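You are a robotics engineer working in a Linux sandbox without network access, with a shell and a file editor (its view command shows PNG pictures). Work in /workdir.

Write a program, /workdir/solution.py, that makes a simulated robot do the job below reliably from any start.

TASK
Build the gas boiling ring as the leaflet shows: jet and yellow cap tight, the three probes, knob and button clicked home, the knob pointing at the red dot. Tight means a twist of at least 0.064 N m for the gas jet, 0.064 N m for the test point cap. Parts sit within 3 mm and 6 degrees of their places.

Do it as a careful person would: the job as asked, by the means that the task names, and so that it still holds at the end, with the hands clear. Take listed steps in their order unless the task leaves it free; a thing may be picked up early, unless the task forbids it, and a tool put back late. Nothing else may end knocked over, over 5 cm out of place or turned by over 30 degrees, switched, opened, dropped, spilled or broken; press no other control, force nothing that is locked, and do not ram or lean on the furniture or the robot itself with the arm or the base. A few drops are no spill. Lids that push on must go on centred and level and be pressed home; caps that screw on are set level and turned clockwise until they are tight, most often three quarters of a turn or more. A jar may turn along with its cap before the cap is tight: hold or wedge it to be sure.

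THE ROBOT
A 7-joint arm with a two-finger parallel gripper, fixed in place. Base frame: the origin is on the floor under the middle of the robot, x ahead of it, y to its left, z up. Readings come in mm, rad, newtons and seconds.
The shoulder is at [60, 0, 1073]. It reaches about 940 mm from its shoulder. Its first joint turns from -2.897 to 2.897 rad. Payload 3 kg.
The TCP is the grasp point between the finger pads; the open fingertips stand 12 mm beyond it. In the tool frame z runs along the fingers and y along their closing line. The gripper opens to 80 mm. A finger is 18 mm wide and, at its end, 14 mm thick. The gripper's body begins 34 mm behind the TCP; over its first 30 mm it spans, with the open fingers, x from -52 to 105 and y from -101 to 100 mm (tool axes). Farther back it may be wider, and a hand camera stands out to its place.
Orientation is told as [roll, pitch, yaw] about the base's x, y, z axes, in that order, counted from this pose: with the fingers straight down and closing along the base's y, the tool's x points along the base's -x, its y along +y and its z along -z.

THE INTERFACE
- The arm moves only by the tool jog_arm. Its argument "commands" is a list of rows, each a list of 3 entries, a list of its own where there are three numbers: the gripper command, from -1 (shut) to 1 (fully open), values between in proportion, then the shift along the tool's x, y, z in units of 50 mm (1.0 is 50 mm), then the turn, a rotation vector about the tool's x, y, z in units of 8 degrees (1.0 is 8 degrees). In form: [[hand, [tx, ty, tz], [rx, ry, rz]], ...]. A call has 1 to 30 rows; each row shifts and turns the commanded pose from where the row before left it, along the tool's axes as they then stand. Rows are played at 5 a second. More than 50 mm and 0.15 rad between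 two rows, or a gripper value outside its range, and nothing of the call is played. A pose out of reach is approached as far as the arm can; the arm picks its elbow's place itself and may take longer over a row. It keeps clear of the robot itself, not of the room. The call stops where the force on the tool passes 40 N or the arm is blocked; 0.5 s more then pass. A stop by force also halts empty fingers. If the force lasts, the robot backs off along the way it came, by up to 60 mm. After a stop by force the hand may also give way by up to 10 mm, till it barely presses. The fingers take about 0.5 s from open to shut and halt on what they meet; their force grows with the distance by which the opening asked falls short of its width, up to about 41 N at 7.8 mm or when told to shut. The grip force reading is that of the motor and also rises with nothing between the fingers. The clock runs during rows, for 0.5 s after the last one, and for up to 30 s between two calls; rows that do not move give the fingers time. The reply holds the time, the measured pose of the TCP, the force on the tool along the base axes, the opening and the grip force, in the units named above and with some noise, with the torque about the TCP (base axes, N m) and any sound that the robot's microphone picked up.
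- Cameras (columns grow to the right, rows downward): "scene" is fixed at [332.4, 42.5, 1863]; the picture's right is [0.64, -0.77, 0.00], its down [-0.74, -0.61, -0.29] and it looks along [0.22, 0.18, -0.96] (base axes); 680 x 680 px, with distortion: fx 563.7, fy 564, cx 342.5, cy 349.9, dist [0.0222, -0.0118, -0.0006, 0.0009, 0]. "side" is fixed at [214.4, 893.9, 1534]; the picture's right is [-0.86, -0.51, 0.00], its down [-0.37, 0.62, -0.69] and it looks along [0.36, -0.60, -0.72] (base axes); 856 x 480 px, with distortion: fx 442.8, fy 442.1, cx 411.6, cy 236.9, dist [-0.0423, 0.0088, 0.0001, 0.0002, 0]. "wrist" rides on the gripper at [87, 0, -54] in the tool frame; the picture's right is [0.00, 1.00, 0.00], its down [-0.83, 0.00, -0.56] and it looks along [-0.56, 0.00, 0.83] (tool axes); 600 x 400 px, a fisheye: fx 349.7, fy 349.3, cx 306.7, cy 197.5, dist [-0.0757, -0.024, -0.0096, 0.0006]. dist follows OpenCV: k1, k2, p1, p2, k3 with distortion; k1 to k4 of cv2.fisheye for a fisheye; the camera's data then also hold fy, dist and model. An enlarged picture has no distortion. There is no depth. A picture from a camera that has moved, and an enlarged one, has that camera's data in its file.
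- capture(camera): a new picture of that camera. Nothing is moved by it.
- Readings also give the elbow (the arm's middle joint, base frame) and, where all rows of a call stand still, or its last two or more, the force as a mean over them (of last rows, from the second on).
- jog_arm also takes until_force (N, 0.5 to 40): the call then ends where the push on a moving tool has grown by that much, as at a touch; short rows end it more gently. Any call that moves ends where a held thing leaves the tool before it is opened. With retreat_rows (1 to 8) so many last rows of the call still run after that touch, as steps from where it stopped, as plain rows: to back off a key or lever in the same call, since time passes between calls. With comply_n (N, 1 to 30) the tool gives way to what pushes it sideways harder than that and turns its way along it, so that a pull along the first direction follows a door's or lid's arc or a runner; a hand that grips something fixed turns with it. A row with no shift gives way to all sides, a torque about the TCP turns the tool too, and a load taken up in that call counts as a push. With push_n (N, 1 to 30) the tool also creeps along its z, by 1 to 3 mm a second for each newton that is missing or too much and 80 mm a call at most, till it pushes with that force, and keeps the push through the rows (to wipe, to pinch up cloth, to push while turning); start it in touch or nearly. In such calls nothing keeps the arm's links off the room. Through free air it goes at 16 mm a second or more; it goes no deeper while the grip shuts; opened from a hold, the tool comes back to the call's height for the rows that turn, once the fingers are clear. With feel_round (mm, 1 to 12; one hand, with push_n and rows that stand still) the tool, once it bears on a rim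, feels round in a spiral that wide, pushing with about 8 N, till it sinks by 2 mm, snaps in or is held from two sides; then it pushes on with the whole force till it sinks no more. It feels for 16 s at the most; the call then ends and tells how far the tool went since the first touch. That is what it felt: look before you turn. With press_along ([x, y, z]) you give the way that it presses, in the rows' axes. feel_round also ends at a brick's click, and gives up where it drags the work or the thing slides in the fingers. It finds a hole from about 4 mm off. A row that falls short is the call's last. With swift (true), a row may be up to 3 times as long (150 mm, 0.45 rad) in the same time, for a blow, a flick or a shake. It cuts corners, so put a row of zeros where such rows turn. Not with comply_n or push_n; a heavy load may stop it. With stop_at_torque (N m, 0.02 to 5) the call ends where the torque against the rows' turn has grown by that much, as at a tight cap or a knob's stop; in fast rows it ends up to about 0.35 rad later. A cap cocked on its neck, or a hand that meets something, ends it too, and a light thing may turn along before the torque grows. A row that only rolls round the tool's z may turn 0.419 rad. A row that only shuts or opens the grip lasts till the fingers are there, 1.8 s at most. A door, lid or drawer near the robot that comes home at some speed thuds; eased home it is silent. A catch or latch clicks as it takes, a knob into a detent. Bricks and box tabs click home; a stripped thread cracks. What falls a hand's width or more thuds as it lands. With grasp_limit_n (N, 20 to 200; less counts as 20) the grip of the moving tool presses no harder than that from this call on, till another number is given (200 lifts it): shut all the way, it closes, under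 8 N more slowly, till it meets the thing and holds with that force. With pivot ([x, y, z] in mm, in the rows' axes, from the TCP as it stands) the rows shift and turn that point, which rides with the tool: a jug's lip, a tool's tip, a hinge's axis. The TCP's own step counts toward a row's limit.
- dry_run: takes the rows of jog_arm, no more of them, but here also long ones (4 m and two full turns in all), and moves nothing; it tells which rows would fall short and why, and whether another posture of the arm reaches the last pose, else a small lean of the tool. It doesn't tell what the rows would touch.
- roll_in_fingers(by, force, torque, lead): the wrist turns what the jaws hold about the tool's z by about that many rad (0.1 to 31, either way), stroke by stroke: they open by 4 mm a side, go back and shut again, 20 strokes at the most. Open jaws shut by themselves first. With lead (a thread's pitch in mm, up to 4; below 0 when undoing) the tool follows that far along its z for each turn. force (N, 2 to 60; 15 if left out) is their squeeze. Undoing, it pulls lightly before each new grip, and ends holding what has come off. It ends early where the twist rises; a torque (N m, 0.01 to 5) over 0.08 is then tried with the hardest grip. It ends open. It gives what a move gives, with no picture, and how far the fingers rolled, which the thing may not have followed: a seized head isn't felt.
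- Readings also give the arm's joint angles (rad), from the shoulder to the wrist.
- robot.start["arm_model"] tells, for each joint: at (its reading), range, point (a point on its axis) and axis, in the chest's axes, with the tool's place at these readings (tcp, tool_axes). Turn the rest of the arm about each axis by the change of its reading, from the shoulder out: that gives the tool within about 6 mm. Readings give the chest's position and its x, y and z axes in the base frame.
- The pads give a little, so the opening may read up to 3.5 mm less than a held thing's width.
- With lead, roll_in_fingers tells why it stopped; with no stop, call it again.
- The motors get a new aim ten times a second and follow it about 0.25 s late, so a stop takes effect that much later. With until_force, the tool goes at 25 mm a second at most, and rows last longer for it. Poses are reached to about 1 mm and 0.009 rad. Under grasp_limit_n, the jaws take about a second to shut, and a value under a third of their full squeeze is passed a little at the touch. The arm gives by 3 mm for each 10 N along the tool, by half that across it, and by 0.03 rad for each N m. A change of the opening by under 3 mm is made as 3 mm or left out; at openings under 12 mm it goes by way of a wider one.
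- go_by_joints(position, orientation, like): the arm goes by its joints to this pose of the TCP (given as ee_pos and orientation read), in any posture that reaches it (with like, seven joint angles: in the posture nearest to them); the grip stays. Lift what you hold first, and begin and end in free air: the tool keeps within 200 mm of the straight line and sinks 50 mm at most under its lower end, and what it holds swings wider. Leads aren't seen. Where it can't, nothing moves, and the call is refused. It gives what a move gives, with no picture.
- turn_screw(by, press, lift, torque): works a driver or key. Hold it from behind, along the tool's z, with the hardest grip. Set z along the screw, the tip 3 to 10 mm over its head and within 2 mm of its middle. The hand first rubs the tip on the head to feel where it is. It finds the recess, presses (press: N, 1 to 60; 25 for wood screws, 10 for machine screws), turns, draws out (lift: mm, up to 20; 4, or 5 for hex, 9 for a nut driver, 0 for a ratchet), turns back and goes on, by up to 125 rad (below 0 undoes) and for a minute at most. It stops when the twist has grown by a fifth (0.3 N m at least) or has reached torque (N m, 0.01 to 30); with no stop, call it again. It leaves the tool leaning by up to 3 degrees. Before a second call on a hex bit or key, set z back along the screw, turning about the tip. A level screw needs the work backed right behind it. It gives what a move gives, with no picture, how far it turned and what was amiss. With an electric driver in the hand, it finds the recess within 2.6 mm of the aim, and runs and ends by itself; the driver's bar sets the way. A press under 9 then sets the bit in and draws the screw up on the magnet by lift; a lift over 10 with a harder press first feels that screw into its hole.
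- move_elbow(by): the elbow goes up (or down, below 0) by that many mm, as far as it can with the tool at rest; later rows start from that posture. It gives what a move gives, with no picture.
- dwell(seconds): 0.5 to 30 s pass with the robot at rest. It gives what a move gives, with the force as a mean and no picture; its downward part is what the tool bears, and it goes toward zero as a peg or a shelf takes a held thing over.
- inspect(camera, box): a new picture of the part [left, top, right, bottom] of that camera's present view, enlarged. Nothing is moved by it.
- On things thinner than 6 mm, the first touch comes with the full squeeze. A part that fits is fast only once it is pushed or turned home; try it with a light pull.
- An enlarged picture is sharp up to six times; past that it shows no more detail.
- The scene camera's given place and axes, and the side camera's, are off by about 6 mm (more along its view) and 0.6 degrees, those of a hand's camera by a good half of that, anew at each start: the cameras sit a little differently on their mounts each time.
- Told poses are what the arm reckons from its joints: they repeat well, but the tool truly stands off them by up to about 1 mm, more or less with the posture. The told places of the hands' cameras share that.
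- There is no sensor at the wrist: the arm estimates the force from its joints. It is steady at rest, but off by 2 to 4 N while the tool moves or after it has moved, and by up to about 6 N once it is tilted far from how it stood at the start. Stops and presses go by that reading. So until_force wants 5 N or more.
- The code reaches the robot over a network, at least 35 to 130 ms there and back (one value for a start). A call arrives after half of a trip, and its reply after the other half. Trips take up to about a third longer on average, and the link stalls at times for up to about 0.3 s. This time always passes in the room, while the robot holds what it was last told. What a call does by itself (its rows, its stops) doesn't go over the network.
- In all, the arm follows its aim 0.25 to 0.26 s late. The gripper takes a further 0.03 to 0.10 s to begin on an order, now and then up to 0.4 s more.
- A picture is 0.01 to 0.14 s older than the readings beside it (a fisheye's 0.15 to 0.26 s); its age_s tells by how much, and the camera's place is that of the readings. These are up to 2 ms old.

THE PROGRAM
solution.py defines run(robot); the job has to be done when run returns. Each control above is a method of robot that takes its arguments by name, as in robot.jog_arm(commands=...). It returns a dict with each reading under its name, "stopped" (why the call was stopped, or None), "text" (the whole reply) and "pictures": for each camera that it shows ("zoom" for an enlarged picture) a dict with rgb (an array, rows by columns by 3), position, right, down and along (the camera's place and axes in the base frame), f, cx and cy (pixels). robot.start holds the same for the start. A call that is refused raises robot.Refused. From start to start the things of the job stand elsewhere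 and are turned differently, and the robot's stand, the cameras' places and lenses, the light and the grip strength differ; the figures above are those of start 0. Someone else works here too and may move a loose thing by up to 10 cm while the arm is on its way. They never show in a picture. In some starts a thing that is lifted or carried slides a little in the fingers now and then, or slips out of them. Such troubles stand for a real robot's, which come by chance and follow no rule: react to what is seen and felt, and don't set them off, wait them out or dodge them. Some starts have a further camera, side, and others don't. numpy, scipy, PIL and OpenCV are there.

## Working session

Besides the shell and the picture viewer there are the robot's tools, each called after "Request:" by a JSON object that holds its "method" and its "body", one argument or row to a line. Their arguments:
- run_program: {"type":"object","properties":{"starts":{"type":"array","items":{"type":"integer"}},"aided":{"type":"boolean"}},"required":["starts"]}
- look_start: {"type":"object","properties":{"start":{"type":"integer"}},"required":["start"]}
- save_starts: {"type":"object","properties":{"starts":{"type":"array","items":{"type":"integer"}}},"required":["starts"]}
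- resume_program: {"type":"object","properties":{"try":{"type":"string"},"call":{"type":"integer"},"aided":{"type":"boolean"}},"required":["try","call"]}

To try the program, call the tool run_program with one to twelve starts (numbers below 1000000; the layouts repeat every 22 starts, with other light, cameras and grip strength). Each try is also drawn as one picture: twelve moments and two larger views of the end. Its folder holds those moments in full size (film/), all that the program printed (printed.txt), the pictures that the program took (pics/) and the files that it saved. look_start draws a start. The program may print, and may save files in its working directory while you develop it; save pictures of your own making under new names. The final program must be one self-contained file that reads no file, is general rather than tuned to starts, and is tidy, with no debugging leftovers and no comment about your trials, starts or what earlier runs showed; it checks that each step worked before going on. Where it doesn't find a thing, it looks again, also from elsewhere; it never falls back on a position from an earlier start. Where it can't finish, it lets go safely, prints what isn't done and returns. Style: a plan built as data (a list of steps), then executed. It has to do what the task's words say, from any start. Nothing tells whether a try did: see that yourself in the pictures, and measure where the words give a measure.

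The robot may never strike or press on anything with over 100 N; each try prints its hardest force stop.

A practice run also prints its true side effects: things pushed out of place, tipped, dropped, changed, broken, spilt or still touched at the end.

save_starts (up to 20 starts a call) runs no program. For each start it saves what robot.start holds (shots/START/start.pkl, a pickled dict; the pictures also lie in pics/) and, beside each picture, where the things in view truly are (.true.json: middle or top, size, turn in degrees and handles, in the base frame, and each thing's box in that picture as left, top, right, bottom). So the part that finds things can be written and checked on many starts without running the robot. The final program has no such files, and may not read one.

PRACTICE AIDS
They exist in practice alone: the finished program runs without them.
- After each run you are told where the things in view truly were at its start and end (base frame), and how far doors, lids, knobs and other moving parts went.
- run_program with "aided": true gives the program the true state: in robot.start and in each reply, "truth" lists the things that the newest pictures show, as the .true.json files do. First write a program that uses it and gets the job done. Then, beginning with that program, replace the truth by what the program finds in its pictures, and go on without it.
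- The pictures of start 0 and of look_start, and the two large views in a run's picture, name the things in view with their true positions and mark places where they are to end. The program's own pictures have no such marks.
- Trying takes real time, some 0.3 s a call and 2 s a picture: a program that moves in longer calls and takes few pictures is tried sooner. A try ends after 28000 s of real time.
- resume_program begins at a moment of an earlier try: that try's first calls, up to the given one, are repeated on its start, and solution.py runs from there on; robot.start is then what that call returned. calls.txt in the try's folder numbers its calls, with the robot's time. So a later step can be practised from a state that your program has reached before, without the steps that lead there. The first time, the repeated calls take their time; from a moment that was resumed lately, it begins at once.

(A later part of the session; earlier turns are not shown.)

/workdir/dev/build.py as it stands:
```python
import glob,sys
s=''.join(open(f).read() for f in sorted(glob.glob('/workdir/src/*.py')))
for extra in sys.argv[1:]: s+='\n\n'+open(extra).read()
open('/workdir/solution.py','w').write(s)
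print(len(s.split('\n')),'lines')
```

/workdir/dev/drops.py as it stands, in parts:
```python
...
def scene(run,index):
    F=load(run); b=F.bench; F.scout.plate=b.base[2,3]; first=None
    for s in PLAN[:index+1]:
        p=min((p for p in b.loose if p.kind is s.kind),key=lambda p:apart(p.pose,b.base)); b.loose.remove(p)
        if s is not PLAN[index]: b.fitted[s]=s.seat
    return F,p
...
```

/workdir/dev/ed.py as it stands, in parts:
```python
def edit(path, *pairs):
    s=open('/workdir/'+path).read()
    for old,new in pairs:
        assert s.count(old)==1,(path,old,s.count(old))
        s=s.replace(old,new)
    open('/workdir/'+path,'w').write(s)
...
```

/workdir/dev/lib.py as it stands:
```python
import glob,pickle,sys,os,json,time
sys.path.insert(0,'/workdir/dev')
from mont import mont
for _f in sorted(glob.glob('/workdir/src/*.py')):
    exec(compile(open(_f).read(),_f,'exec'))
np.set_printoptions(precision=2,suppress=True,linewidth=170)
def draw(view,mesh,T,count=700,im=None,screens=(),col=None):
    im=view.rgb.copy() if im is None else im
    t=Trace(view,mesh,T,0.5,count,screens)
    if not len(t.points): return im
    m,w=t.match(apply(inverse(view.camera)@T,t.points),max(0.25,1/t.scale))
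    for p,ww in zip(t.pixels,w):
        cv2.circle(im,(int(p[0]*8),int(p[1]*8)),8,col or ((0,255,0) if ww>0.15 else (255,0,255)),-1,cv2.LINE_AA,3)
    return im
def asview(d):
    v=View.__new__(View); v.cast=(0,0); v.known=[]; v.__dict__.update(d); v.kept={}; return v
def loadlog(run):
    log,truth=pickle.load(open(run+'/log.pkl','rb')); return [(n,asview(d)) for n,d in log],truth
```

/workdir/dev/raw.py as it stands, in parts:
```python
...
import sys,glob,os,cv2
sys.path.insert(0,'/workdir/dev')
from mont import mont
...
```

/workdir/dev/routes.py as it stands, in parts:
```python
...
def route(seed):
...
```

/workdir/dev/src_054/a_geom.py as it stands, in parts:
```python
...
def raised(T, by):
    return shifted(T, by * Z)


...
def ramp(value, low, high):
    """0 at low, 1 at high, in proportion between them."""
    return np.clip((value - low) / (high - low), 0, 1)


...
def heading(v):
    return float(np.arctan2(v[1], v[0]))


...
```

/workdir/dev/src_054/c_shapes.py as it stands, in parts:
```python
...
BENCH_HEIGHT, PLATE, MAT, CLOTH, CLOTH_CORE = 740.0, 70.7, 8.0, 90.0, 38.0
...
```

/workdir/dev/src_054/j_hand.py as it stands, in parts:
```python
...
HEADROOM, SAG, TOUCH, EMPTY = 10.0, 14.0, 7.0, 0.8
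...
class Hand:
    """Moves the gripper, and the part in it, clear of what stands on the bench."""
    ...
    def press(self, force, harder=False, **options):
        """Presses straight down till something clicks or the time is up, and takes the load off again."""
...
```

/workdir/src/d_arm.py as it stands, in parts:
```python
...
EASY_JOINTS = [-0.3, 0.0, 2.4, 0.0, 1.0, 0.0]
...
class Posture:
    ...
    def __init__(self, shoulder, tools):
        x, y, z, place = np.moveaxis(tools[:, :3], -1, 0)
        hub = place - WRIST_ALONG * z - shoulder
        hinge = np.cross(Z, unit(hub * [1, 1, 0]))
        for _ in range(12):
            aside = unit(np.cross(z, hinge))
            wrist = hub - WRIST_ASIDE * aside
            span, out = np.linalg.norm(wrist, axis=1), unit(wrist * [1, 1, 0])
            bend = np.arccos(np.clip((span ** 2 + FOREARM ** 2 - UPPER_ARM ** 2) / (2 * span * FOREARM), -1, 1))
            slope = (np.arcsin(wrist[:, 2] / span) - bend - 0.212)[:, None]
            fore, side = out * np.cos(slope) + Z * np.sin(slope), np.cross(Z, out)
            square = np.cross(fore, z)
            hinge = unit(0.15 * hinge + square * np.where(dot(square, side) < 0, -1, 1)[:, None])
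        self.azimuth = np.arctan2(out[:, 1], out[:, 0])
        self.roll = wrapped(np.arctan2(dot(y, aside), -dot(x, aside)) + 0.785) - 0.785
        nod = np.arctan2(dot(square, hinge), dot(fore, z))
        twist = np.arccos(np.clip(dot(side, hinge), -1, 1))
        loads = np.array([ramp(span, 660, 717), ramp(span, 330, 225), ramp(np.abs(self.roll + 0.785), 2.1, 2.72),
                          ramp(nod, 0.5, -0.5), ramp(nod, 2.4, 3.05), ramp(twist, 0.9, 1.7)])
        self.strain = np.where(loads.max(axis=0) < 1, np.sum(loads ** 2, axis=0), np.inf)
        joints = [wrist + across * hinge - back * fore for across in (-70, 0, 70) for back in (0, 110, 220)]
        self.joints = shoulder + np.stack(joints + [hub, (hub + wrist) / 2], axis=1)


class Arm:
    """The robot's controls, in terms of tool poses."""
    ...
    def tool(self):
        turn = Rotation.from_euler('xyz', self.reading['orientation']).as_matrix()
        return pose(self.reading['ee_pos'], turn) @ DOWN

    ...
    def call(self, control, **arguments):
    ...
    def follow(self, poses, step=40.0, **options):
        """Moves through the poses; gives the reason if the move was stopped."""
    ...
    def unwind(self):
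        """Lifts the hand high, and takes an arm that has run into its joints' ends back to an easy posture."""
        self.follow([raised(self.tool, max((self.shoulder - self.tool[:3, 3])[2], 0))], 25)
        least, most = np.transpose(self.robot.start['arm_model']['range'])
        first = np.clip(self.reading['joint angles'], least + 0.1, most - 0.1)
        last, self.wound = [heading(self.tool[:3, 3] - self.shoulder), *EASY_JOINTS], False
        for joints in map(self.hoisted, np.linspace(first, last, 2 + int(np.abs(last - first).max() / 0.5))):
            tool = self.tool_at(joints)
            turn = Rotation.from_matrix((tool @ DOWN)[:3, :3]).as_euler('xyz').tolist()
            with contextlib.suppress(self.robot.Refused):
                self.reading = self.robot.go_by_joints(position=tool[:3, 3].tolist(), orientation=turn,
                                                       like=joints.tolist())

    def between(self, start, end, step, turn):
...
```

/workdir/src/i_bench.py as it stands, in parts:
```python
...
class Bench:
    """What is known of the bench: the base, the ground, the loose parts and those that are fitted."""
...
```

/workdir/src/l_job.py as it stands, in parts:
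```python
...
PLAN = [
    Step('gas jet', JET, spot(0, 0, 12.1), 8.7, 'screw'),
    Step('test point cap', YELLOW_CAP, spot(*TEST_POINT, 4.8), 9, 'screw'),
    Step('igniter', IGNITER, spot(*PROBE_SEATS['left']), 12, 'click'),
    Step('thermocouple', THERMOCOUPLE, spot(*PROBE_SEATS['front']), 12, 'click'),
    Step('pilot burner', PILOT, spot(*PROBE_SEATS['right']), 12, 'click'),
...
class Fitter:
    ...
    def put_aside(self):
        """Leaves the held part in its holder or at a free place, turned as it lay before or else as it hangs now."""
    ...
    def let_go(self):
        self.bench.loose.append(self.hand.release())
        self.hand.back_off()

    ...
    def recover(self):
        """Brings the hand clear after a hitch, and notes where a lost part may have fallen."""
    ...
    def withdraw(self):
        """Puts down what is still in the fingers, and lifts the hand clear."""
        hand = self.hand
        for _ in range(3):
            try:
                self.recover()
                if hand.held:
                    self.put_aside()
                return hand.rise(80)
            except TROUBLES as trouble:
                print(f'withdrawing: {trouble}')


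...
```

```bash
cd /workdir && cat > /tmp/e.py <<'EOF'
import sys; sys.path.insert(0,'/workdir/dev')
from ed import edit
edit('src/d_arm.py',
("""        last, self.wound = [heading(self.tool[:3, 3] - self.shoulder), *EASY_JOINTS], False
""","""        last = [heading(self.tool[:3, 3] - self.shoulder), *EASY_JOINTS]
"""),
("""            with contextlib.suppress(self.robot.Refused):
                self.reading = self.robot.go_by_joints(position=tool[:3, 3].tolist(), orientation=turn,
                                                       like=joints.tolist())
""","""            try:
                self.call('go_by_joints', position=tool[:3, 3].tolist(), orientation=turn, like=joints.tolist())
            except Hitch:
                self.follow([tool])
        self.wound = False
"""),
("""        loads = np.array([ramp(span, 660, 717), ramp(span, 330, 225), ramp(np.abs(self.roll + 0.785), 2.1, 2.72),
""","""        rolled = np.abs(self.roll + 0.785) + 0.2 * twist
        loads = np.array([ramp(span, 660, 717), ramp(span, 330, 225), ramp(rolled, 2.15, 2.75),
"""))
EOF
python /tmp/e.py; awk '/STEP gas jet/{exit} {print}' runs/055_start103/trace.txt | tail -n +26 | cut -c1-200; grep -B6 -A3 go_by_joints runs/055_start10[35]/trace.txt | cut -c1-170 | tail -22; cat dev/routes.py
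```

```text
[30]   refine igniter True 0.58 at [555.4  29.2 774.7] tilt 1
[31] MEMORY 357
[32]   refine gas jet True 0.52 at [ 599.5 -172.8  747.8] tilt 90
[32]   plan none
[32]   HALT [560.9 210.4 819. ] [-0. -1.  0.]
[32]   plan cost 18.3 at [-7.  0. 21.] hold lean 90 tool x [-0.4 -0.9  0. ] z [ 0. -0. -1.]
[35]   refine gas jet True 0.68 at [ 599.7 -172.5  748.3] tilt 90
[35]   plan cost 18.3 at [-7.  0. 21.] hold lean 90 tool x [-0.3 -0.9  0. ] z [-0. -0. -1.]
[40]   lower 0.4 [-0.1 -0.1] F [-0.4, 2.0, 2.1]
[41]   grasp 14.8/16 gap 16 skew 0.0 [21.  -0.   7.2]
[42] HITCH the hand has no room to set the gas jet down
[43]   RECOVERED True
[49]   lower 1.1 [0.5 0. ] F [-0.3, 0.6, 2.2]
[50]   REVIEWED ['gas jet', 'test point cap', 'igniter']
[53]   refine gas jet True 0.60 at [666.2 290.1 817.8] tilt 90
[53]   plan none
[53]   HALT [666.1 290.1 810.4] [0. 0. 1.]
[53]   plan cost 12.4 at [-7. -0. 21.] hold lean 50 tool x [-0.3 -0.7  0.6] z [-0.2 -0.6 -0.8]
[54]     jog_arm {} [677.3, 322.6, 873.1] F [2.1, 1.1, 2.7] w 24.2 ['out of reach, approached as far as the arm can: row 7 (row 7: the arm is stretched; short by 7.0 mm and 0.052 rad)']
[55]     jog_arm {} [676.4, 322.1, 872.7] F [2.8, 1.6, 2.6] w 24.2 ['out of reach, approached as far as the arm can: row 1 (row 1: the arm is stretched; short by 7.0 mm and 0.035 rad)']
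[57]   refine gas jet True 0.75 at [666.2 290.  817.9] tilt 90
[57]   plan cost 12.3 at [-7.  0. 21.] hold lean 50 tool x [-0.3 -0.7  0.6] z [-0.2 -0.6 -0.8]
[58] MEMORY 379
[58]     jog_arm {} [674.6, 320.9, 928.0] F [2.6, 0.7, 1.1] w 32.0 ['out of reach, approached as far as the arm can: row 3 (row 3: the arm is stretched; short by 12.0 mm and 0.0 rad)']
[59]     go_by_joints {} [432.8, 194.7, 1072.8] F [-0.2, 0.7, 2.8] w 32.0 []
[64]   lower 0.2 [-0.2  0.3] F [1.1, 1.1, 5.4]
[65]   grasp 15.2/16 gap 16 skew 0.0 [11.7  0.  19.3]
[68]   gauge [0.3 0.2 0.5] [ 0.  -0.  -0.1] 0.46 0.49 n30 at [665.7 289.3 845.2] tilt 0
[73]     jog_arm {'until_force': 7.0} [672.0, 285.0, 831.7] F [-4.0, 1.7, 1.3] w 15.2 ['stopped in row 5: touch']
[73]   lower 1.4 [ 0.5 -0.1] F [-4.0, 1.7, 1.3]
[77]   refine gas jet True 0.58 at [666.5 291.9 820.1] tilt 0
[77]   plan cost 0.7 at [-0.   0.  15.5] hold lean 0 tool x [ 0.7 -0.7  0. ] z [ 0. -0. -1.]
[80]   refine gas jet True 0.60 at [666.9 291.9 820.7] tilt 0
[80]   plan cost 0.5 at [ 0. -0. 14.] hold lean 0 tool x [ 0.7 -0.7 -0. ] z [-0. -0. -1.]
[85]   lower 0.5 [ 0.5 -0. ] F [-1.4, 0.7, 1.3]
[86]   grasp 16.4/16 gap 16 skew 0.0 [-0.4  0.3 14.4]
[89]   gauge [0.5 0.2 0.4] [0. 0. 0.] 0.40 0.40 n30 at [570.4 289.6 865.4] tilt 0
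[89]      base 0.52 [ 0.3 -0.  -0.1]
[94]   lower 0.2 [ 0.1 -0. ] F [-1.5, -0.1, -0.2]
[95]   gauge [ 0.1  0.  -0.1] [-0.1  0.  -0. ] 0.48 0.49 n30 at [570.6 290.2 846.4] tilt 0
[95]      base 0.51 [-0.1 -0.2 -0.1]
[98]     jog_arm {'until_force': 7.0} [570.6, 290.0, 840.9] F [-0.6, -0.6, 1.4] w 16.4 ['stopped in row 5: touch']
[98]   lower 5.7 [-0.5 -0.2] F [-0.6, -0.6, 1.4]
[98]   offered [ 0.3 -0.5  3.7]
[103]      base 0.52 [-0.1  0.5 -0. ]
[108]   lower 0.1 [-0.1  0. ] F [2.1, -0.4, 0.2]
[109]     roll_in_fingers {} [570.4, 289.6, 838.4] F [0.3, -0.6, 1.7] w 26.5 ['stopped: the twist at the wrist rose to the torque asked for']
[110]     roll_in_fingers {} [570.1, 289.8, 838.5] F [-0.3, 2.1, 1.8] w 24.6 ['stopped: the twist at the wrist rose to the torque asked for']
[112]      base 0.56 [-0.1 -0.1  0.3]
[112]   seat gas jet [ 0.  -0.  -0.1] [  0.7   0.3 -14.9] 0.61
--
runs/055_start103/trace.txt-[500]     move_elbow {} [385.7, -18.6, 828.8] F [-2.0, -0.1, 0.5] w 63.6 []
runs/055_start103/trace.txt-[502]   refine gas knob True 0.43 at [395.2 -12.9 760.1] tilt 20
runs/055_start103/trace.txt-[502]   plan cost 2.9 at [ 0.   0.  27.5] hold lean 15 tool x [ 0.9 -0.4  0.1] z [ 0.1  0.1 -1. ]
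runs/055_start103/trace.txt-[504]     move_elbow {} [390.3, -13.1, 801.5] F [-0.6, 0.1, 0.3] w 25.7 []
runs/055_start103/trace.txt-[508]   lower -0.1 [-0.3 -0.5] F [-0.3, 0.1, 1.0]
runs/055_start103/trace.txt-[509]   grasp 11.3/10 gap 16 skew 0.0 [ 7.1 -0.4 26.6]
runs/055_start103/trace.txt:[512]     go_by_joints {} [479.3, -15.9, 1072.6] F [0.1, 0.4, 1.1] w 11.3 []
runs/055_start103/trace.txt-[515]   gauge [ 0.7  1.  -0.4] [-0.5 -0.  -1.1] 0.39 0.39 n10 at [433.1 291.  868.9] tilt 0
runs/055_start103/trace.txt-[515]      base 0.43 [-0.7 -0.6  0.2]
runs/055_start103/trace.txt-[520]   lower 0.6 [-0.2  0.4] F [2.2, 0.5, 0.8]
--
runs/055_start105/trace.txt-[459]     move_elbow {} [371.7, -231.7, 881.4] F [1.3, 1.7, 1.0] w 23.0 []
runs/055_start105/trace.txt-[460]   refine knob bezel True 0.42 at [ 367.2 -233.   750.4] tilt 11
runs/055_start105/trace.txt-[460]   plan cost 3.0 at [ 0.   0.  12.8] hold lean 0 tool x [-1.   0.2 -0.2] z [ 0.2 -0.  -1. ]
runs/055_start105/trace.txt-[462]     move_elbow {} [357.8, -231.5, 813.6] F [0.3, 0.6, 1.5] w 23.0 []
runs/055_start105/trace.txt-[464]   refine knob bezel True 0.61 at [ 367.4 -234.3  749.3] tilt 10
runs/055_start105/trace.txt-[464]   plan cost 2.9 at [ 0.   0.  12.8] hold lean 0 tool x [-1.   0.2 -0.2] z [ 0.2  0.  -1. ]
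runs/055_start105/trace.txt:[466]     go_by_joints {} [391.5, -258.1, 1072.4] F [0.2, -1.0, 1.0] w 71.8 []
runs/055_start105/trace.txt-[471]   lower 0.4 [-0.1 -0. ] F [1.1, 0.3, 1.7]
runs/055_start105/trace.txt-[472]   grasp 54.7/56 gap 16 skew 0.0 [ 0.1  0.  13.2]
runs/055_start105/trace.txt-[476]   gauge [0.1 0.1 0.4] [ 0. -0. -0.] 0.47 0.49 n10 at [455.1 182.2 855.7] tilt 0
# offline: the whole route of a fallen part to its seat, with the motions left out
from drops import *
def route(seed):
    F,s,part=case(seed); h=F.hand; b=F.bench; t0=time.time(); log=[]; rng=np.random.default_rng(seed)
    at=apply(inverse(b.base),part.middle).round(); tilt=np.degrees(angle_between(part.pose[:3,2],Z))
    F.scout.locate=lambda kind,choose:(choose([p for p in b.loose if p.kind is kind]),None)
    def pick(p,view,goals,anyhow=False):
        g=h.plan_grip(p,goals,(),None,anyhow)
        if np.isinf(g.cost): return False
        log.append(f"{p.kind.name[:6] if p.kind is not s.kind else ''}{'M' if g.hold.entry is not None else 'h'}{g.cost:.0f}")
        b.loose.remove(p); h.held=Part(p.kind,inverse(g.hold.at)); h.width=g.hold.width-1; return True
    def set_down(goals):
        T=h.plan_placing(goals); k=h.held.kind; h.held=None; a=angle_between(T[:3,2],Z); log.append(f'halt{np.degrees(a):.0f}')
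        if 0.05<a<k.tipping and not k.holder: T=resting(k,swing(T[:3,2],Z)@pose(turn=T[:3,:3]),apply(T,k.mesh.middle),b.ground)
        elif k.holder and abs(a-np.pi/2)>0.02 or k is PAN_REST and abs(T[2,1])<0.99:
            fall=max((spin(Z,y)@f for y in circle(24) for f in k.falls[:2]),key=lambda f:np.trace(f[:3,:3].T@T[:3,:3])); T=resting(k,fall,apply(T,k.mesh.middle),b.ground)
        b.loose.append(Part(k,T,1))
    def nudge(p,sh):
        n=min(h.plan_nudges(p),key=lambda n:n[0]); p.pose=shifted(p.pose,n[3]); log.append('nudge')
    F.pick,F.set_down,h.nudge=pick,set_down,nudge
    res='LOOP'
    for _ in range(9):
        try:
            aim=F.fetch(s)
            if h.held: h.plan_placing(F.goals(aim))
            h.held=None
            if aim is s: res='ok'; break
            if aim in PLAN: b.fitted[aim]=aim.seat; log.append('fit')
            else: b.loose.append(Part(aim.kind,F.seated(aim).pose,1)); log.append('stand')
        except Hitch as e:
            if 'too tight' not in str(e): res='FAIL '+str(e)[:24]; break
    return seed,s.kind.name,res,at,tilt,time.time()-t0,' '.join(log)
if __name__=='__main__':
    cv2.setNumThreads(1)
    seeds=range(int(sys.argv[1]),int(sys.argv[2])) if len(sys.argv)==3 else map(int,sys.argv[1].split(','))
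    out=[]
    with Pool(2) as pool:
        for o in pool.imap_unordered(route,list(seeds)):
            out.append(o); print(o[0],o[1],o[2],o[3],f'{o[4]:.0f} {o[5]:.0f}s',o[6][:110],file=sys.stderr,flush=True)
    import collections
    for k in sorted({o[1] for o in out}): print(k,dict(collections.Counter(o[2][:4] for o in out if o[1]==k)),f'{max(o[5] for o in out if o[1]==k):.0f}s')
    for o in out:
        if o[2]!='ok' or len(out)<15: print(o[0],o[1],o[2],o[3],f'{o[4]:.0f} {o[5]:.0f}s',o[6][:110])
```

```bash
cd /workdir && (PYTHONPATH=dev:$PYTHONPATH timeout 1500 python dev/routes.py 0 60 > /tmp/routes.out 2>/tmp/routes.err; cat /tmp/routes.out)
```

```text
burner body {'ok': 2} 0s
burner cap {'ok': 2} 1s
flame ring {'ok': 4} 5s
gas jet {'ok': 3} 50s
gas knob {'ok': 4} 13s
igniter {'ok': 3, 'FAIL': 1} 23s
knob bezel {'ok': 7} 0s
pan rest {'ok': 24} 37s
pilot burner {'ok': 2} 43s
spark button {'ok': 3} 20s
spill ring {'ok': 1} 0s
test point cap {'ok': 4} 3s
30 igniter FAIL the hand has no room to  [128. -58. -26.] 167 7s 
```

```bash
cd /workdir && cat > dev/t72.py <<'EOF'
# offline: the routes of all parts as they lie at a run's start
import routes
from routes import *
def whole(run):
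    out=[]
    for index in range(16):
        def case(seed):
            F,p=scene(run,index); F.bench.loose.append(p); return F,PLAN[index],p
        routes.case=case
        try: o=routes.route(0); out.append(('' if o[2]=='ok' else o[2]+' ')+o[6])
        except ValueError: out.append('-')
    return run,out
if __name__=='__main__':
    cv2.setNumThreads(1)
    runs=[r for r in sorted(glob.glob('runs/05[245]_start*')) if os.path.exists(r+'/bench.pkl')]
    with Pool(2) as pool:
        for run,out in pool.imap(whole,runs): print(run[5:],' | '.join(out),flush=True)
EOF
PYTHONPATH=dev:$PYTHONPATH timeout 570 python dev/t72.py
```

```text
052_start82 h14 halt0 h1 | h1 | h1 | h1 | h0 | h1 | h1 | h1 | h2 | h0 | h0 | h0 | h2 | h3 | h1 | h1
052_start83 h15 halt0 h1 | h1 | h1 | h1 | h0 | h1 | h2 | h1 | h2 | h0 | h0 | h0 | h2 | h3 | h1 | h1
052_start84 M19 halt90 h5 | h1 | h1 | h1 | h0 | h1 | h3 | h1 | h3 | h0 | h0 | h0 | h2 | h5 | h1 | h1
052_start85 pan reh0 stand M20 halt90 h5 | h10 halt90 h5 | h1 | h1 | h0 | h1 | h4 | h1 | h3 | h0 | h1 | h0 | h0 | h3 | h1 | h1
052_start86 M23 halt90 h5 | h1 | h1 | h1 | h0 | h1 | h1 | h1 | h2 | h0 | h0 | h0 | h2 | h4 | h2 | h1
052_start87 M30 halt0 h1 | h1 | h1 | h1 | h0 | h1 | h1 | h1 | h2 | h0 | h0 | h0 | h1 | h2 | h1 | h1
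052_start88 M22 halt90 h7 | h1 | h1 | h1 | h0 | h2 | h1 | h1 | h2 | h0 | h1 | h0 | h2 | h2 | h1 | h1
052_start89 M23 halt90 h5 | h1 | h1 | h1 | h0 | h1 | h1 | h1 | h2 | h0 | h0 | h0 | h1 | h4 | h4 | h1
052_start90 pan reh0 stand M22 halt90 h6 | h1 | h1 | h1 | h1 | h1 | h1 | h1 | h3 | h0 | h0 | h0 | h4 | h4 | h1 | h1
052_start91 h10 halt0 h1 | h2 | h1 | h1 | h1 | h1 | h2 | h1 | h3 | h0 | h0 | h0 | h2 | h3 | h1 | h1
054_start92 h4 | h1 | h1 | h1 | h0 | h1 | h1 | h1 | h2 | h0 | h1 | h0 | h0 | h2 | h1 | h1
054_start93 pan reh0 stand M24 halt90 h5 | h1 | h0 | h1 | h0 | h1 | h1 | h1 | h2 | h0 | h0 | h0 | h1 | h3 | h5 | h1
054_start94 h12 | h1 | h1 | h1 | h0 | h1 | h1 | h1 | h2 | h0 | h0 | h0 | h1 | h2 | h4 | h1
054_start95 M22 halt0 h1 | h1 | h1 | h1 | h0 | h1 | h1 | h1 | h4 | h0 | h0 | h0 | h2 | h2 | h1 | h1
054_start96 M24 halt90 h6 | h2 | h1 | h1 | h0 | h1 | h2 | h1 | h2 | h0 | h0 | h1 | h2 | h2 | h0 | h1
054_start97 M26 halt0 h1 | h8 | h1 | h1 | h0 | h1 | h2 | h1 | h2 | h0 | h1 | h0 | h0 | h3 | h2 | h1
054_start98 h15 halt90 h5 | h2 | h1 | h1 | h0 | h1 | h6 | h1 | h4 | h0 | h0 | h0 | h1 | h3 | h2 | h1
054_start99 M21 halt90 h6 | h1 | h1 | h1 | h0 | h2 | h3 | h1 | h2 | h0 | h1 | h0 | h2 | h3 | h1 | h1
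055_start100 M33 halt0 h1 | h1 | h1 | h1 | h0 | h2 | h2 | h1 | h2 | h1 | h1 | h1 | h4 | h2 | h0 | h1
055_start101 h10 | h1 | h1 | h1 | h0 | h1 | h1 | h1 | h2 | h0 | h0 | h0 | h2 | h3 | h1 | h1
055_start102 h15 halt90 h5 | h1 | h1 | h1 | h0 | h1 | h1 | h1 | h2 | h0 | h0 | h0 | h1 | h3 | h1 | h1
055_start103 M23 halt90 h5 | h1 | h1 | h1 | h0 | h1 | h2 | h1 | h5 | h0 | h0 | h0 | h1 | h4 | h3 | h1
055_start104 M26 halt0 h1 | h1 | h1 | h1 | h0 | h1 | h1 | h1 | h2 | h0 | h0 | h0 | h2 | h2 | h1 | h1
055_start105 h15 halt0 h1 | h1 | h1 | h1 | h0 | h1 | h3 | h1 | h2 | h0 | h0 | h0 | h2 | h2 | h1 | h1
055_start106 M20 halt90 h5 | h1 | h1 | h1 | h0 | h1 | h3 | h1 | h3 | h0 | h0 | h0 | h2 | h5 | h1 | h1
055_start107 pan reh0 stand M20 halt90 h5 | h10 halt90 h5 | h1 | h1 | h0 | h1 | h4 | h1 | h2 | h0 | h1 | h0 | h0 | h3 | h1 | h1
```

```bash
cd /workdir && sed -n 508,517p runs/055_start107/calls.txt; python dev/show.py runs/055_start107 507,552,573 3 520; cat > dev/x4.py <<'EOF'
def run(robot):
    arm = Arm(robot); arm.grip = -1
    r = arm.call('dwell', seconds=0.5); print(r['ee_pos'], r['force'], r['grip_width'], r['orientation'])
    hand = Hand(arm, Bench())
    hand.press(8, feel_round=4); r = arm.reading
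    print(r['ee_pos'], r['force'], r['grip_width'], r['stopped'])
EOF
python dev/build.py dev/x4.py
```

```text
508 1106.1 s jog_arm
509 1107.3 s jog_arm
510 1109.1 s jog_arm
511 1110.5 s jog_arm
512 1111.7 s jog_arm
513 1112.9 s jog_arm
514 1114.5 s jog_arm
515 1115.2 s jog_arm
516 1117.1 s jog_arm
517 1121.4 s jog_arm
2451 lines
```

Request:
{"method": "resume_program", "body": {
  "try": "055_start107",
  "call": 511
}}

```text
start 107: the program ran to its end; ended at 1115 s after 2 calls; force stops 1, the hardest at 40 N; side effects: ring case is still touched; ring bezel is still touched; picture: runs/061_start107/film.png
truly, at the start (base frame, mm): gas boiling ring middle [641.0, 227.0, 788.0], turned 87.0 degrees; spill ring middle [696.0, 518.0, 757.0], turned -97.0 degrees; burner body middle [543.0, 678.0, 767.0], turned -5.0 degrees; flame ring middle [499.0, 529.0, 757.0], turned 123.0 degrees; burner cap middle [502.0, 413.0, 756.0], turned -27.0 degrees; pan rest middle [738.0, 18.0, 787.0], turned 1.0 degrees; pan rest middle [739.0, -42.0, 787.0], turned 1.0 degrees; pan rest middle [741.0, -102.0, 787.0], turned 1.0 degrees; pan rest middle [742.0, -162.0, 787.0], turned 1.0 degrees; knob bezel middle [473.0, 15.0, 749.0], turned -134.0 degrees; gas jet middle [756.0, -248.0, 747.0], turned 17.0 degrees; igniter middle [641.0, -44.0, 774.0], turned -89.0 degrees; thermocouple middle [642.0, -99.0, 776.0], turned -89.0 degrees; pilot burner middle [640.0, 10.0, 773.0], turned -89.0 degrees; gas knob middle [524.0, -94.0, 762.0], turned -168.0 degrees; spark button middle [588.0, -126.0, 756.0], turned -89.0 degrees
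truly, at the end (base frame, mm): gas boiling ring middle [641.0, 227.0, 788.0], turned 87.0 degrees; spill ring middle [626.0, 227.0, 819.0], turned -142.0 degrees; burner body middle [626.0, 228.0, 832.0], turned -98.0 degrees; flame ring middle [627.0, 228.0, 856.0], turned 16.0 degrees; burner cap middle [626.0, 227.0, 868.0], turned 49.0 degrees; pan rest middle [574.0, 286.0, 849.0], turned 132.0 degrees; pan rest middle [569.0, 176.0, 849.0], turned -138.0 degrees; pan rest middle [678.0, 170.0, 849.0], turned -48.0 degrees; pan rest middle [684.0, 279.0, 849.0], turned 42.0 degrees; knob bezel middle [764.0, 220.0, 815.0], turned 34.0 degrees; gas jet middle [626.0, 228.0, 832.0], turned -3.0 degrees; igniter middle [624.0, 184.0, 837.0], turned -39.0 degrees; thermocouple middle [670.0, 225.0, 838.0], turned -57.0 degrees; pilot burner middle [629.0, 272.0, 835.0], turned 11.0 degrees; gas knob middle [524.0, -94.0, 762.0], turned -168.0 degrees; spark button middle [588.0, -126.0, 756.0], turned -89.0 degrees
[763.8, 220.5, 826.1] [-1.9, 0.2, 1.7] 53.8 [-0.012, 0.0, 3.079]
[761.5, 220.4, 822.6] [-2.3, 1.4, 1.8] 52.5 stopped in row 12: the force on the tool passed its limit at 40 N (the readings are from after the stop); the commanded pose is now the measured one
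```

View /workdir/v/a.png

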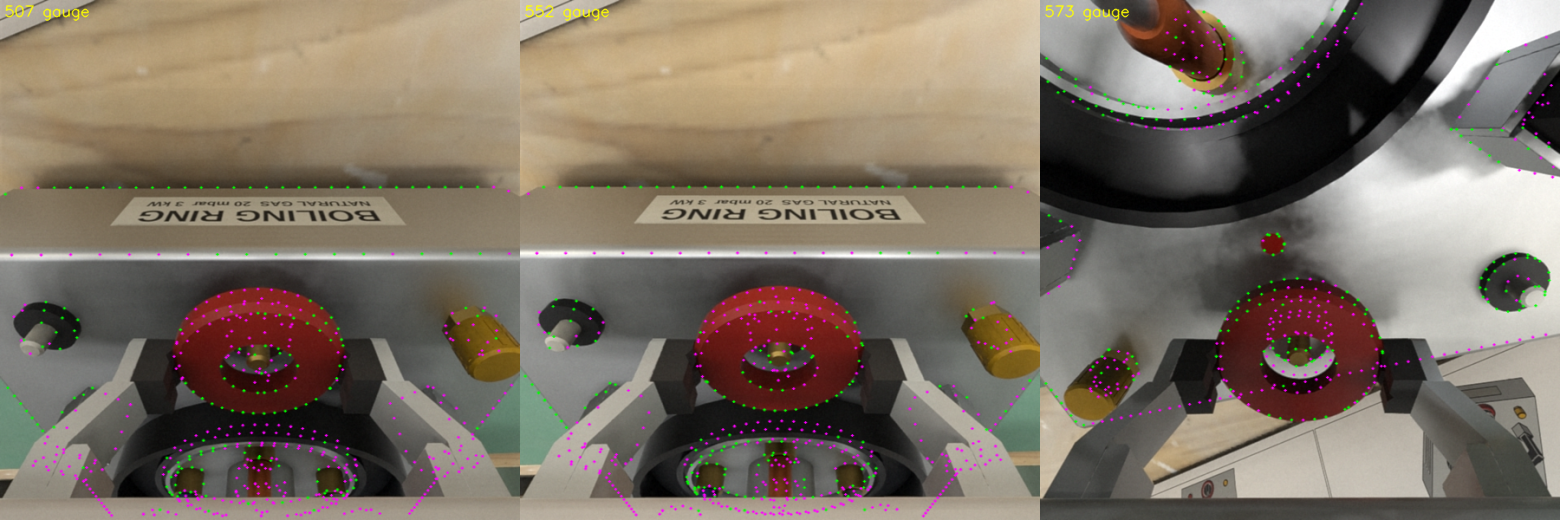

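```bash
cd /workdir && cat src/c_shapes.py; grep -h -A4 "gauge.*at \[.* 82[0-9]\.[0-9]*\] tilt" runs/05[245]_*/trace.txt | grep -E "lower|offered" | head -0; for r in runs/05[245]_*; do awk '/STEP pan rest 4/{f=1} f&&/(lower|offered|HITCH|feel)/{print} /STEP knob bezel/{exit}' $r/trace.txt 2>/dev/null | tail -n 2 | cut -c1-75 | tr '\n' ' '; echo; done
```

```text
# ---------------------------------------------------------------- the shapes of the hand and the things

def spot(x, y, z=0.0, turn=0.0):
    return pose((x, y, z), (0, 0, turn))


def finger(at):
    pad = [(-8.8, -5.5), (8.8, -5.5), (8.8, 9.7), (5.4, 11.7), (-5.4, 11.7), (-8.8, 9.7)]
    flat = at @ spin(X, np.pi / 2)
    return [prism(pad, -9.4, 0, flat), prism(pad, -14.4, -9.4, flat),
            prism(oblong((-10.7, 10.7), (20.5, 25.6)), -27.5, -5.9, at, oblong((-9, 9), (8.2, 16))),
            block((-10.7, 10.7), (12, 26), (-36, -27.5), at)]


@functools.cache
def fingers(gap):
    return Mesh(*finger(spot(0, gap / 2)), *finger(spot(0, -gap / 2, 0, np.pi)))


PALM = Mesh(prism(oblong((-31, 31), (-104, 102)), -98, -34, top=oblong((-18, 18), (-101, 100))),
            block((-53, -29), (-18, 18), (-92, -42)),
            block((-15, 15), (-15, 15), (-30, 0), pose((87, 0, -54), -0.59 * Y)),
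            prism(oblong((30, 55), (-6, 6)), -108, -68, top=oblong((80, 105), (-6, 6))),
            block((-40, 40), (-96, 100), (-148, -100)), peg(47, -200, -98, sides=12)).cloud(9.0)
FINGERTIPS = Mesh(block((-9, 9), (-14, 14), (-6, 12))).cloud(2.0)
PALM_FACE = Mesh(block((-53, 18), (-101, 100), (-36, -34)))
JOINT = 62 * np.array([[np.cos(a) * np.sin(b), np.sin(a) * np.sin(b), -np.cos(b)]
                       for a in circle(8) for b in (0.3, 0.9, 1.5)])

BENCH_HEIGHT, PLATE, MAT, CLOTH, CLOTH_CORE = 740.0, 70.7, 8.0, 90.0, 38.0
PROBE_SEATS = {'left': (-44, 0), 'front': (0, -44), 'right': (44, 0)}
CORNERS = [spot(*112 * level(a)[:2], 0, a) for a in np.pi / 4 + circle(4)]
TEST_POINT, SPINDLE, STEM, RED_DOT = (-80, -137), (0, -137), (80, -137), (0, -101)

BASE = Mesh(
    block((-119, 119), (-167.1, 119), (-60, -1.8)),
    lathe([(54.9, 0), (60, 0), (60, 4), (57.6, 7.9), (54.9, 7.9)], 48),
    peg(15, 0, 12.1, 1.2), peg(3.85, 12.1, 20.8, 0.9, 16),
    *[lathe([(5, 0), (8.5, 0), (8.5, 12), (6.4, 12), (5, 10.6)], 24, spot(*at)) for at in PROBE_SEATS.values()],
    *[lathe([(10.5, 0), (16, 0), (16, 25.9), (12.3, 25.9), (10.5, 23.9)], 4, pose(at[:3, 3])) for at in CORNERS],
    peg(3.85, -1, 0.3, 0, 24, spot(*RED_DOT)),
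    peg(12.05, 0, 8.45, 1.2, 32, spot(*SPINDLE)), peg(3.95, 8.45, 17.8, 0, 16, spot(*SPINDLE)),
    peg(9, 0, 4.8, 0, 6, spot(*TEST_POINT, 0, np.pi / 6)), peg(3.87, 4.8, 13.75, 0.9, 16, spot(*TEST_POINT)),
    peg(10.9, 0, 3.8, 0, 32, spot(*STEM)), peg(4, 3.8, 11.65, 0, 16, spot(*STEM)))
FITTINGS = np.vstack([BASE.cloud(3.0), [(*at, 12) for at in PROBE_SEATS.values()]])
PLATE_TOP = Mesh(block((-120, 120), (-168, 120), (-2, 0)), block((60, 90), (120, 140), (-40, -20)))
LEAFLET = Mesh(block((-211, 211), (0, 2), (0, 299), spin(X, -0.54)))
PROBE_HOLDER = Mesh(peg(9, 0, 11.5, sides=12))
REST_HOLDER = Mesh(block((-12, 12), (-12, 12), (0, 22)))
[491]   lower 0.7 [ 0.1 -0.1] F [1.2, -0.2, 3.3] [491]   offered [ 0.2 -0.  -1.3] 
[474]   lower 1.9 [0.1 0.2] F [-1.2, 1.3, 0.0] [474]   offered [-0.2  0.1 -0.1] 

[532]     jog_arm {'push_n': 8, 'feel_round': 4} [762.1, 219.7, 822.6] F [0 [532]   offered [-0.6  1.  -0.6] 
[477]   lower 2.1 [-0.5 -0.2] F [-1.1, -0.1, 1.0] [477]   offered [ 0.3 -0.5  0.1] 
[476]   lower 1.9 [-0.2  0.2] F [-0.4, -3.6, 7.6] [476]   offered [-0.2 -0.3 -0.1] 
[488]   lower 1.0 [ 0.4 -0.4] F [1.2, 0.5, 4.9] [488]   offered [ 0.4  0.4 -1. ] 
[464]   lower 1.7 [ 0.6 -0. ] F [0.2, -1.5, 6.1] [464]   offered [ 0.1  0.6 -0.3] 
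[481]   lower 1.6 [ 0.5 -0.7] F [0.4, -3.9, 3.4] [481]   offered [ 0.2  0.9 -0.4] 
[449]   lower 1.8 [ 0.3 -0.2] F [0.6, 0.5, -0.2] [449]   offered [ 0.2  0.3 -0.2] 
[450]   lower 1.3 [-0.3  0. ] F [-4.3, -0.1, 3.8] [450]   offered [ 0.5  0.7 -0.7] 
[475]     jog_arm {'push_n': 8, 'feel_round': 4} [446.5, 298.9, 822.8] F [- [475]   offered [ 1.2  1.2 -0.4] 
[457]   lower 1.5 [ 0.1 -0.2] F [1.1, -3.6, -0.4] [457]   offered [ 0.2  0.1 -0.5] 
[470]   lower 1.5 [ 0.1 -0.4] F [0.6, -0.1, 2.5] [470]   offered [ 0.1  0.4 -0.5] 
[531]   lower 1.5 [0.2 0. ] F [0.2, -3.1, 4.3] [531]   offered [ 0.1  0.2 -0.5] 
[582]   lower 1.4 [ 0.7 -0.2] F [2.0, -2.0, 3.1] [582]   offered [-0.2 -0.8 -0.6] 
[585]   lower 1.9 [-0.3  0.5] F [-2.9, -2.6, 6.0] [585]   offered [-0.5 -0.3 -0.1] 
[501]   lower 1.9 [0.6 0.3] F [-0.3, -1.2, 3.4] [501]   offered [-0.2  0.6 -0.1] 
[557]   lower 2.1 [ 0.5 -0.3] F [0.6, 0.3, 2.5] [557]   offered [0.5 0.  0.1] 
[448]   lower 1.6 [0.2 0. ] F [-1.7, -0.5, 3.7] [448]   offered [-0.1  0.2 -0.4] 
[485]     jog_arm {'push_n': 8, 'feel_round': 4} [487.8, 233.8, 824.4] F [1 [485]   offered [1.3 1.8 0.1] 
[492]     jog_arm {'push_n': 8, 'feel_round': 4} [432.4, 290.1, 825.1] F [- [492]   offered [ 1.  -0.3 -0.6] 

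[486]   lower 1.8 [0.  0.2] F [-0.1, 1.9, 1.4] [486]   offered [-0.2  0.2 -0.2] 
[468]     jog_arm {'push_n': 8, 'feel_round': 4} [510.3, -171.9, 825.0] F [ [468]   offered [ 0.9 -1.6  0.5] 
[577]   lower 2.4 [0.9 0.1] F [-1.8, -1.7, 6.2] [577]   offered [ 0.2 -0.9  0.4] 
```

```bash
cd /workdir && cat > /tmp/e.py <<'EOF'
import sys; sys.path.insert(0,'/workdir/dev')
from ed import edit
edit('src/l_job.py',
("""        \"\"\"Puts down what is still in the fingers, and lifts the hand clear.\"\"\"
        hand = self.hand
        for _ in range(3):
            try:
                self.recover()
                if hand.held:
                    self.put_aside()
""","""        \"\"\"Puts down what is still in the fingers, at a free place or else right below, and lifts the hand clear.\"\"\"
        arm, hand = self.arm, self.hand
        for attempt in range(4):
            try:
                self.recover()
                if hand.held and attempt < 2:
                    self.put_aside()
                elif hand.held and arm.follow([raised(arm.tool, BENCH_HEIGHT - arm.tool[2, 3])], 5, until_force=TOUCH):
                    self.let_go()
"""))
EOF
python /tmp/e.py; python dev/build.py dev/trace.py; awk 'length>120' src/*.py
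```

```text
2557 lines
```

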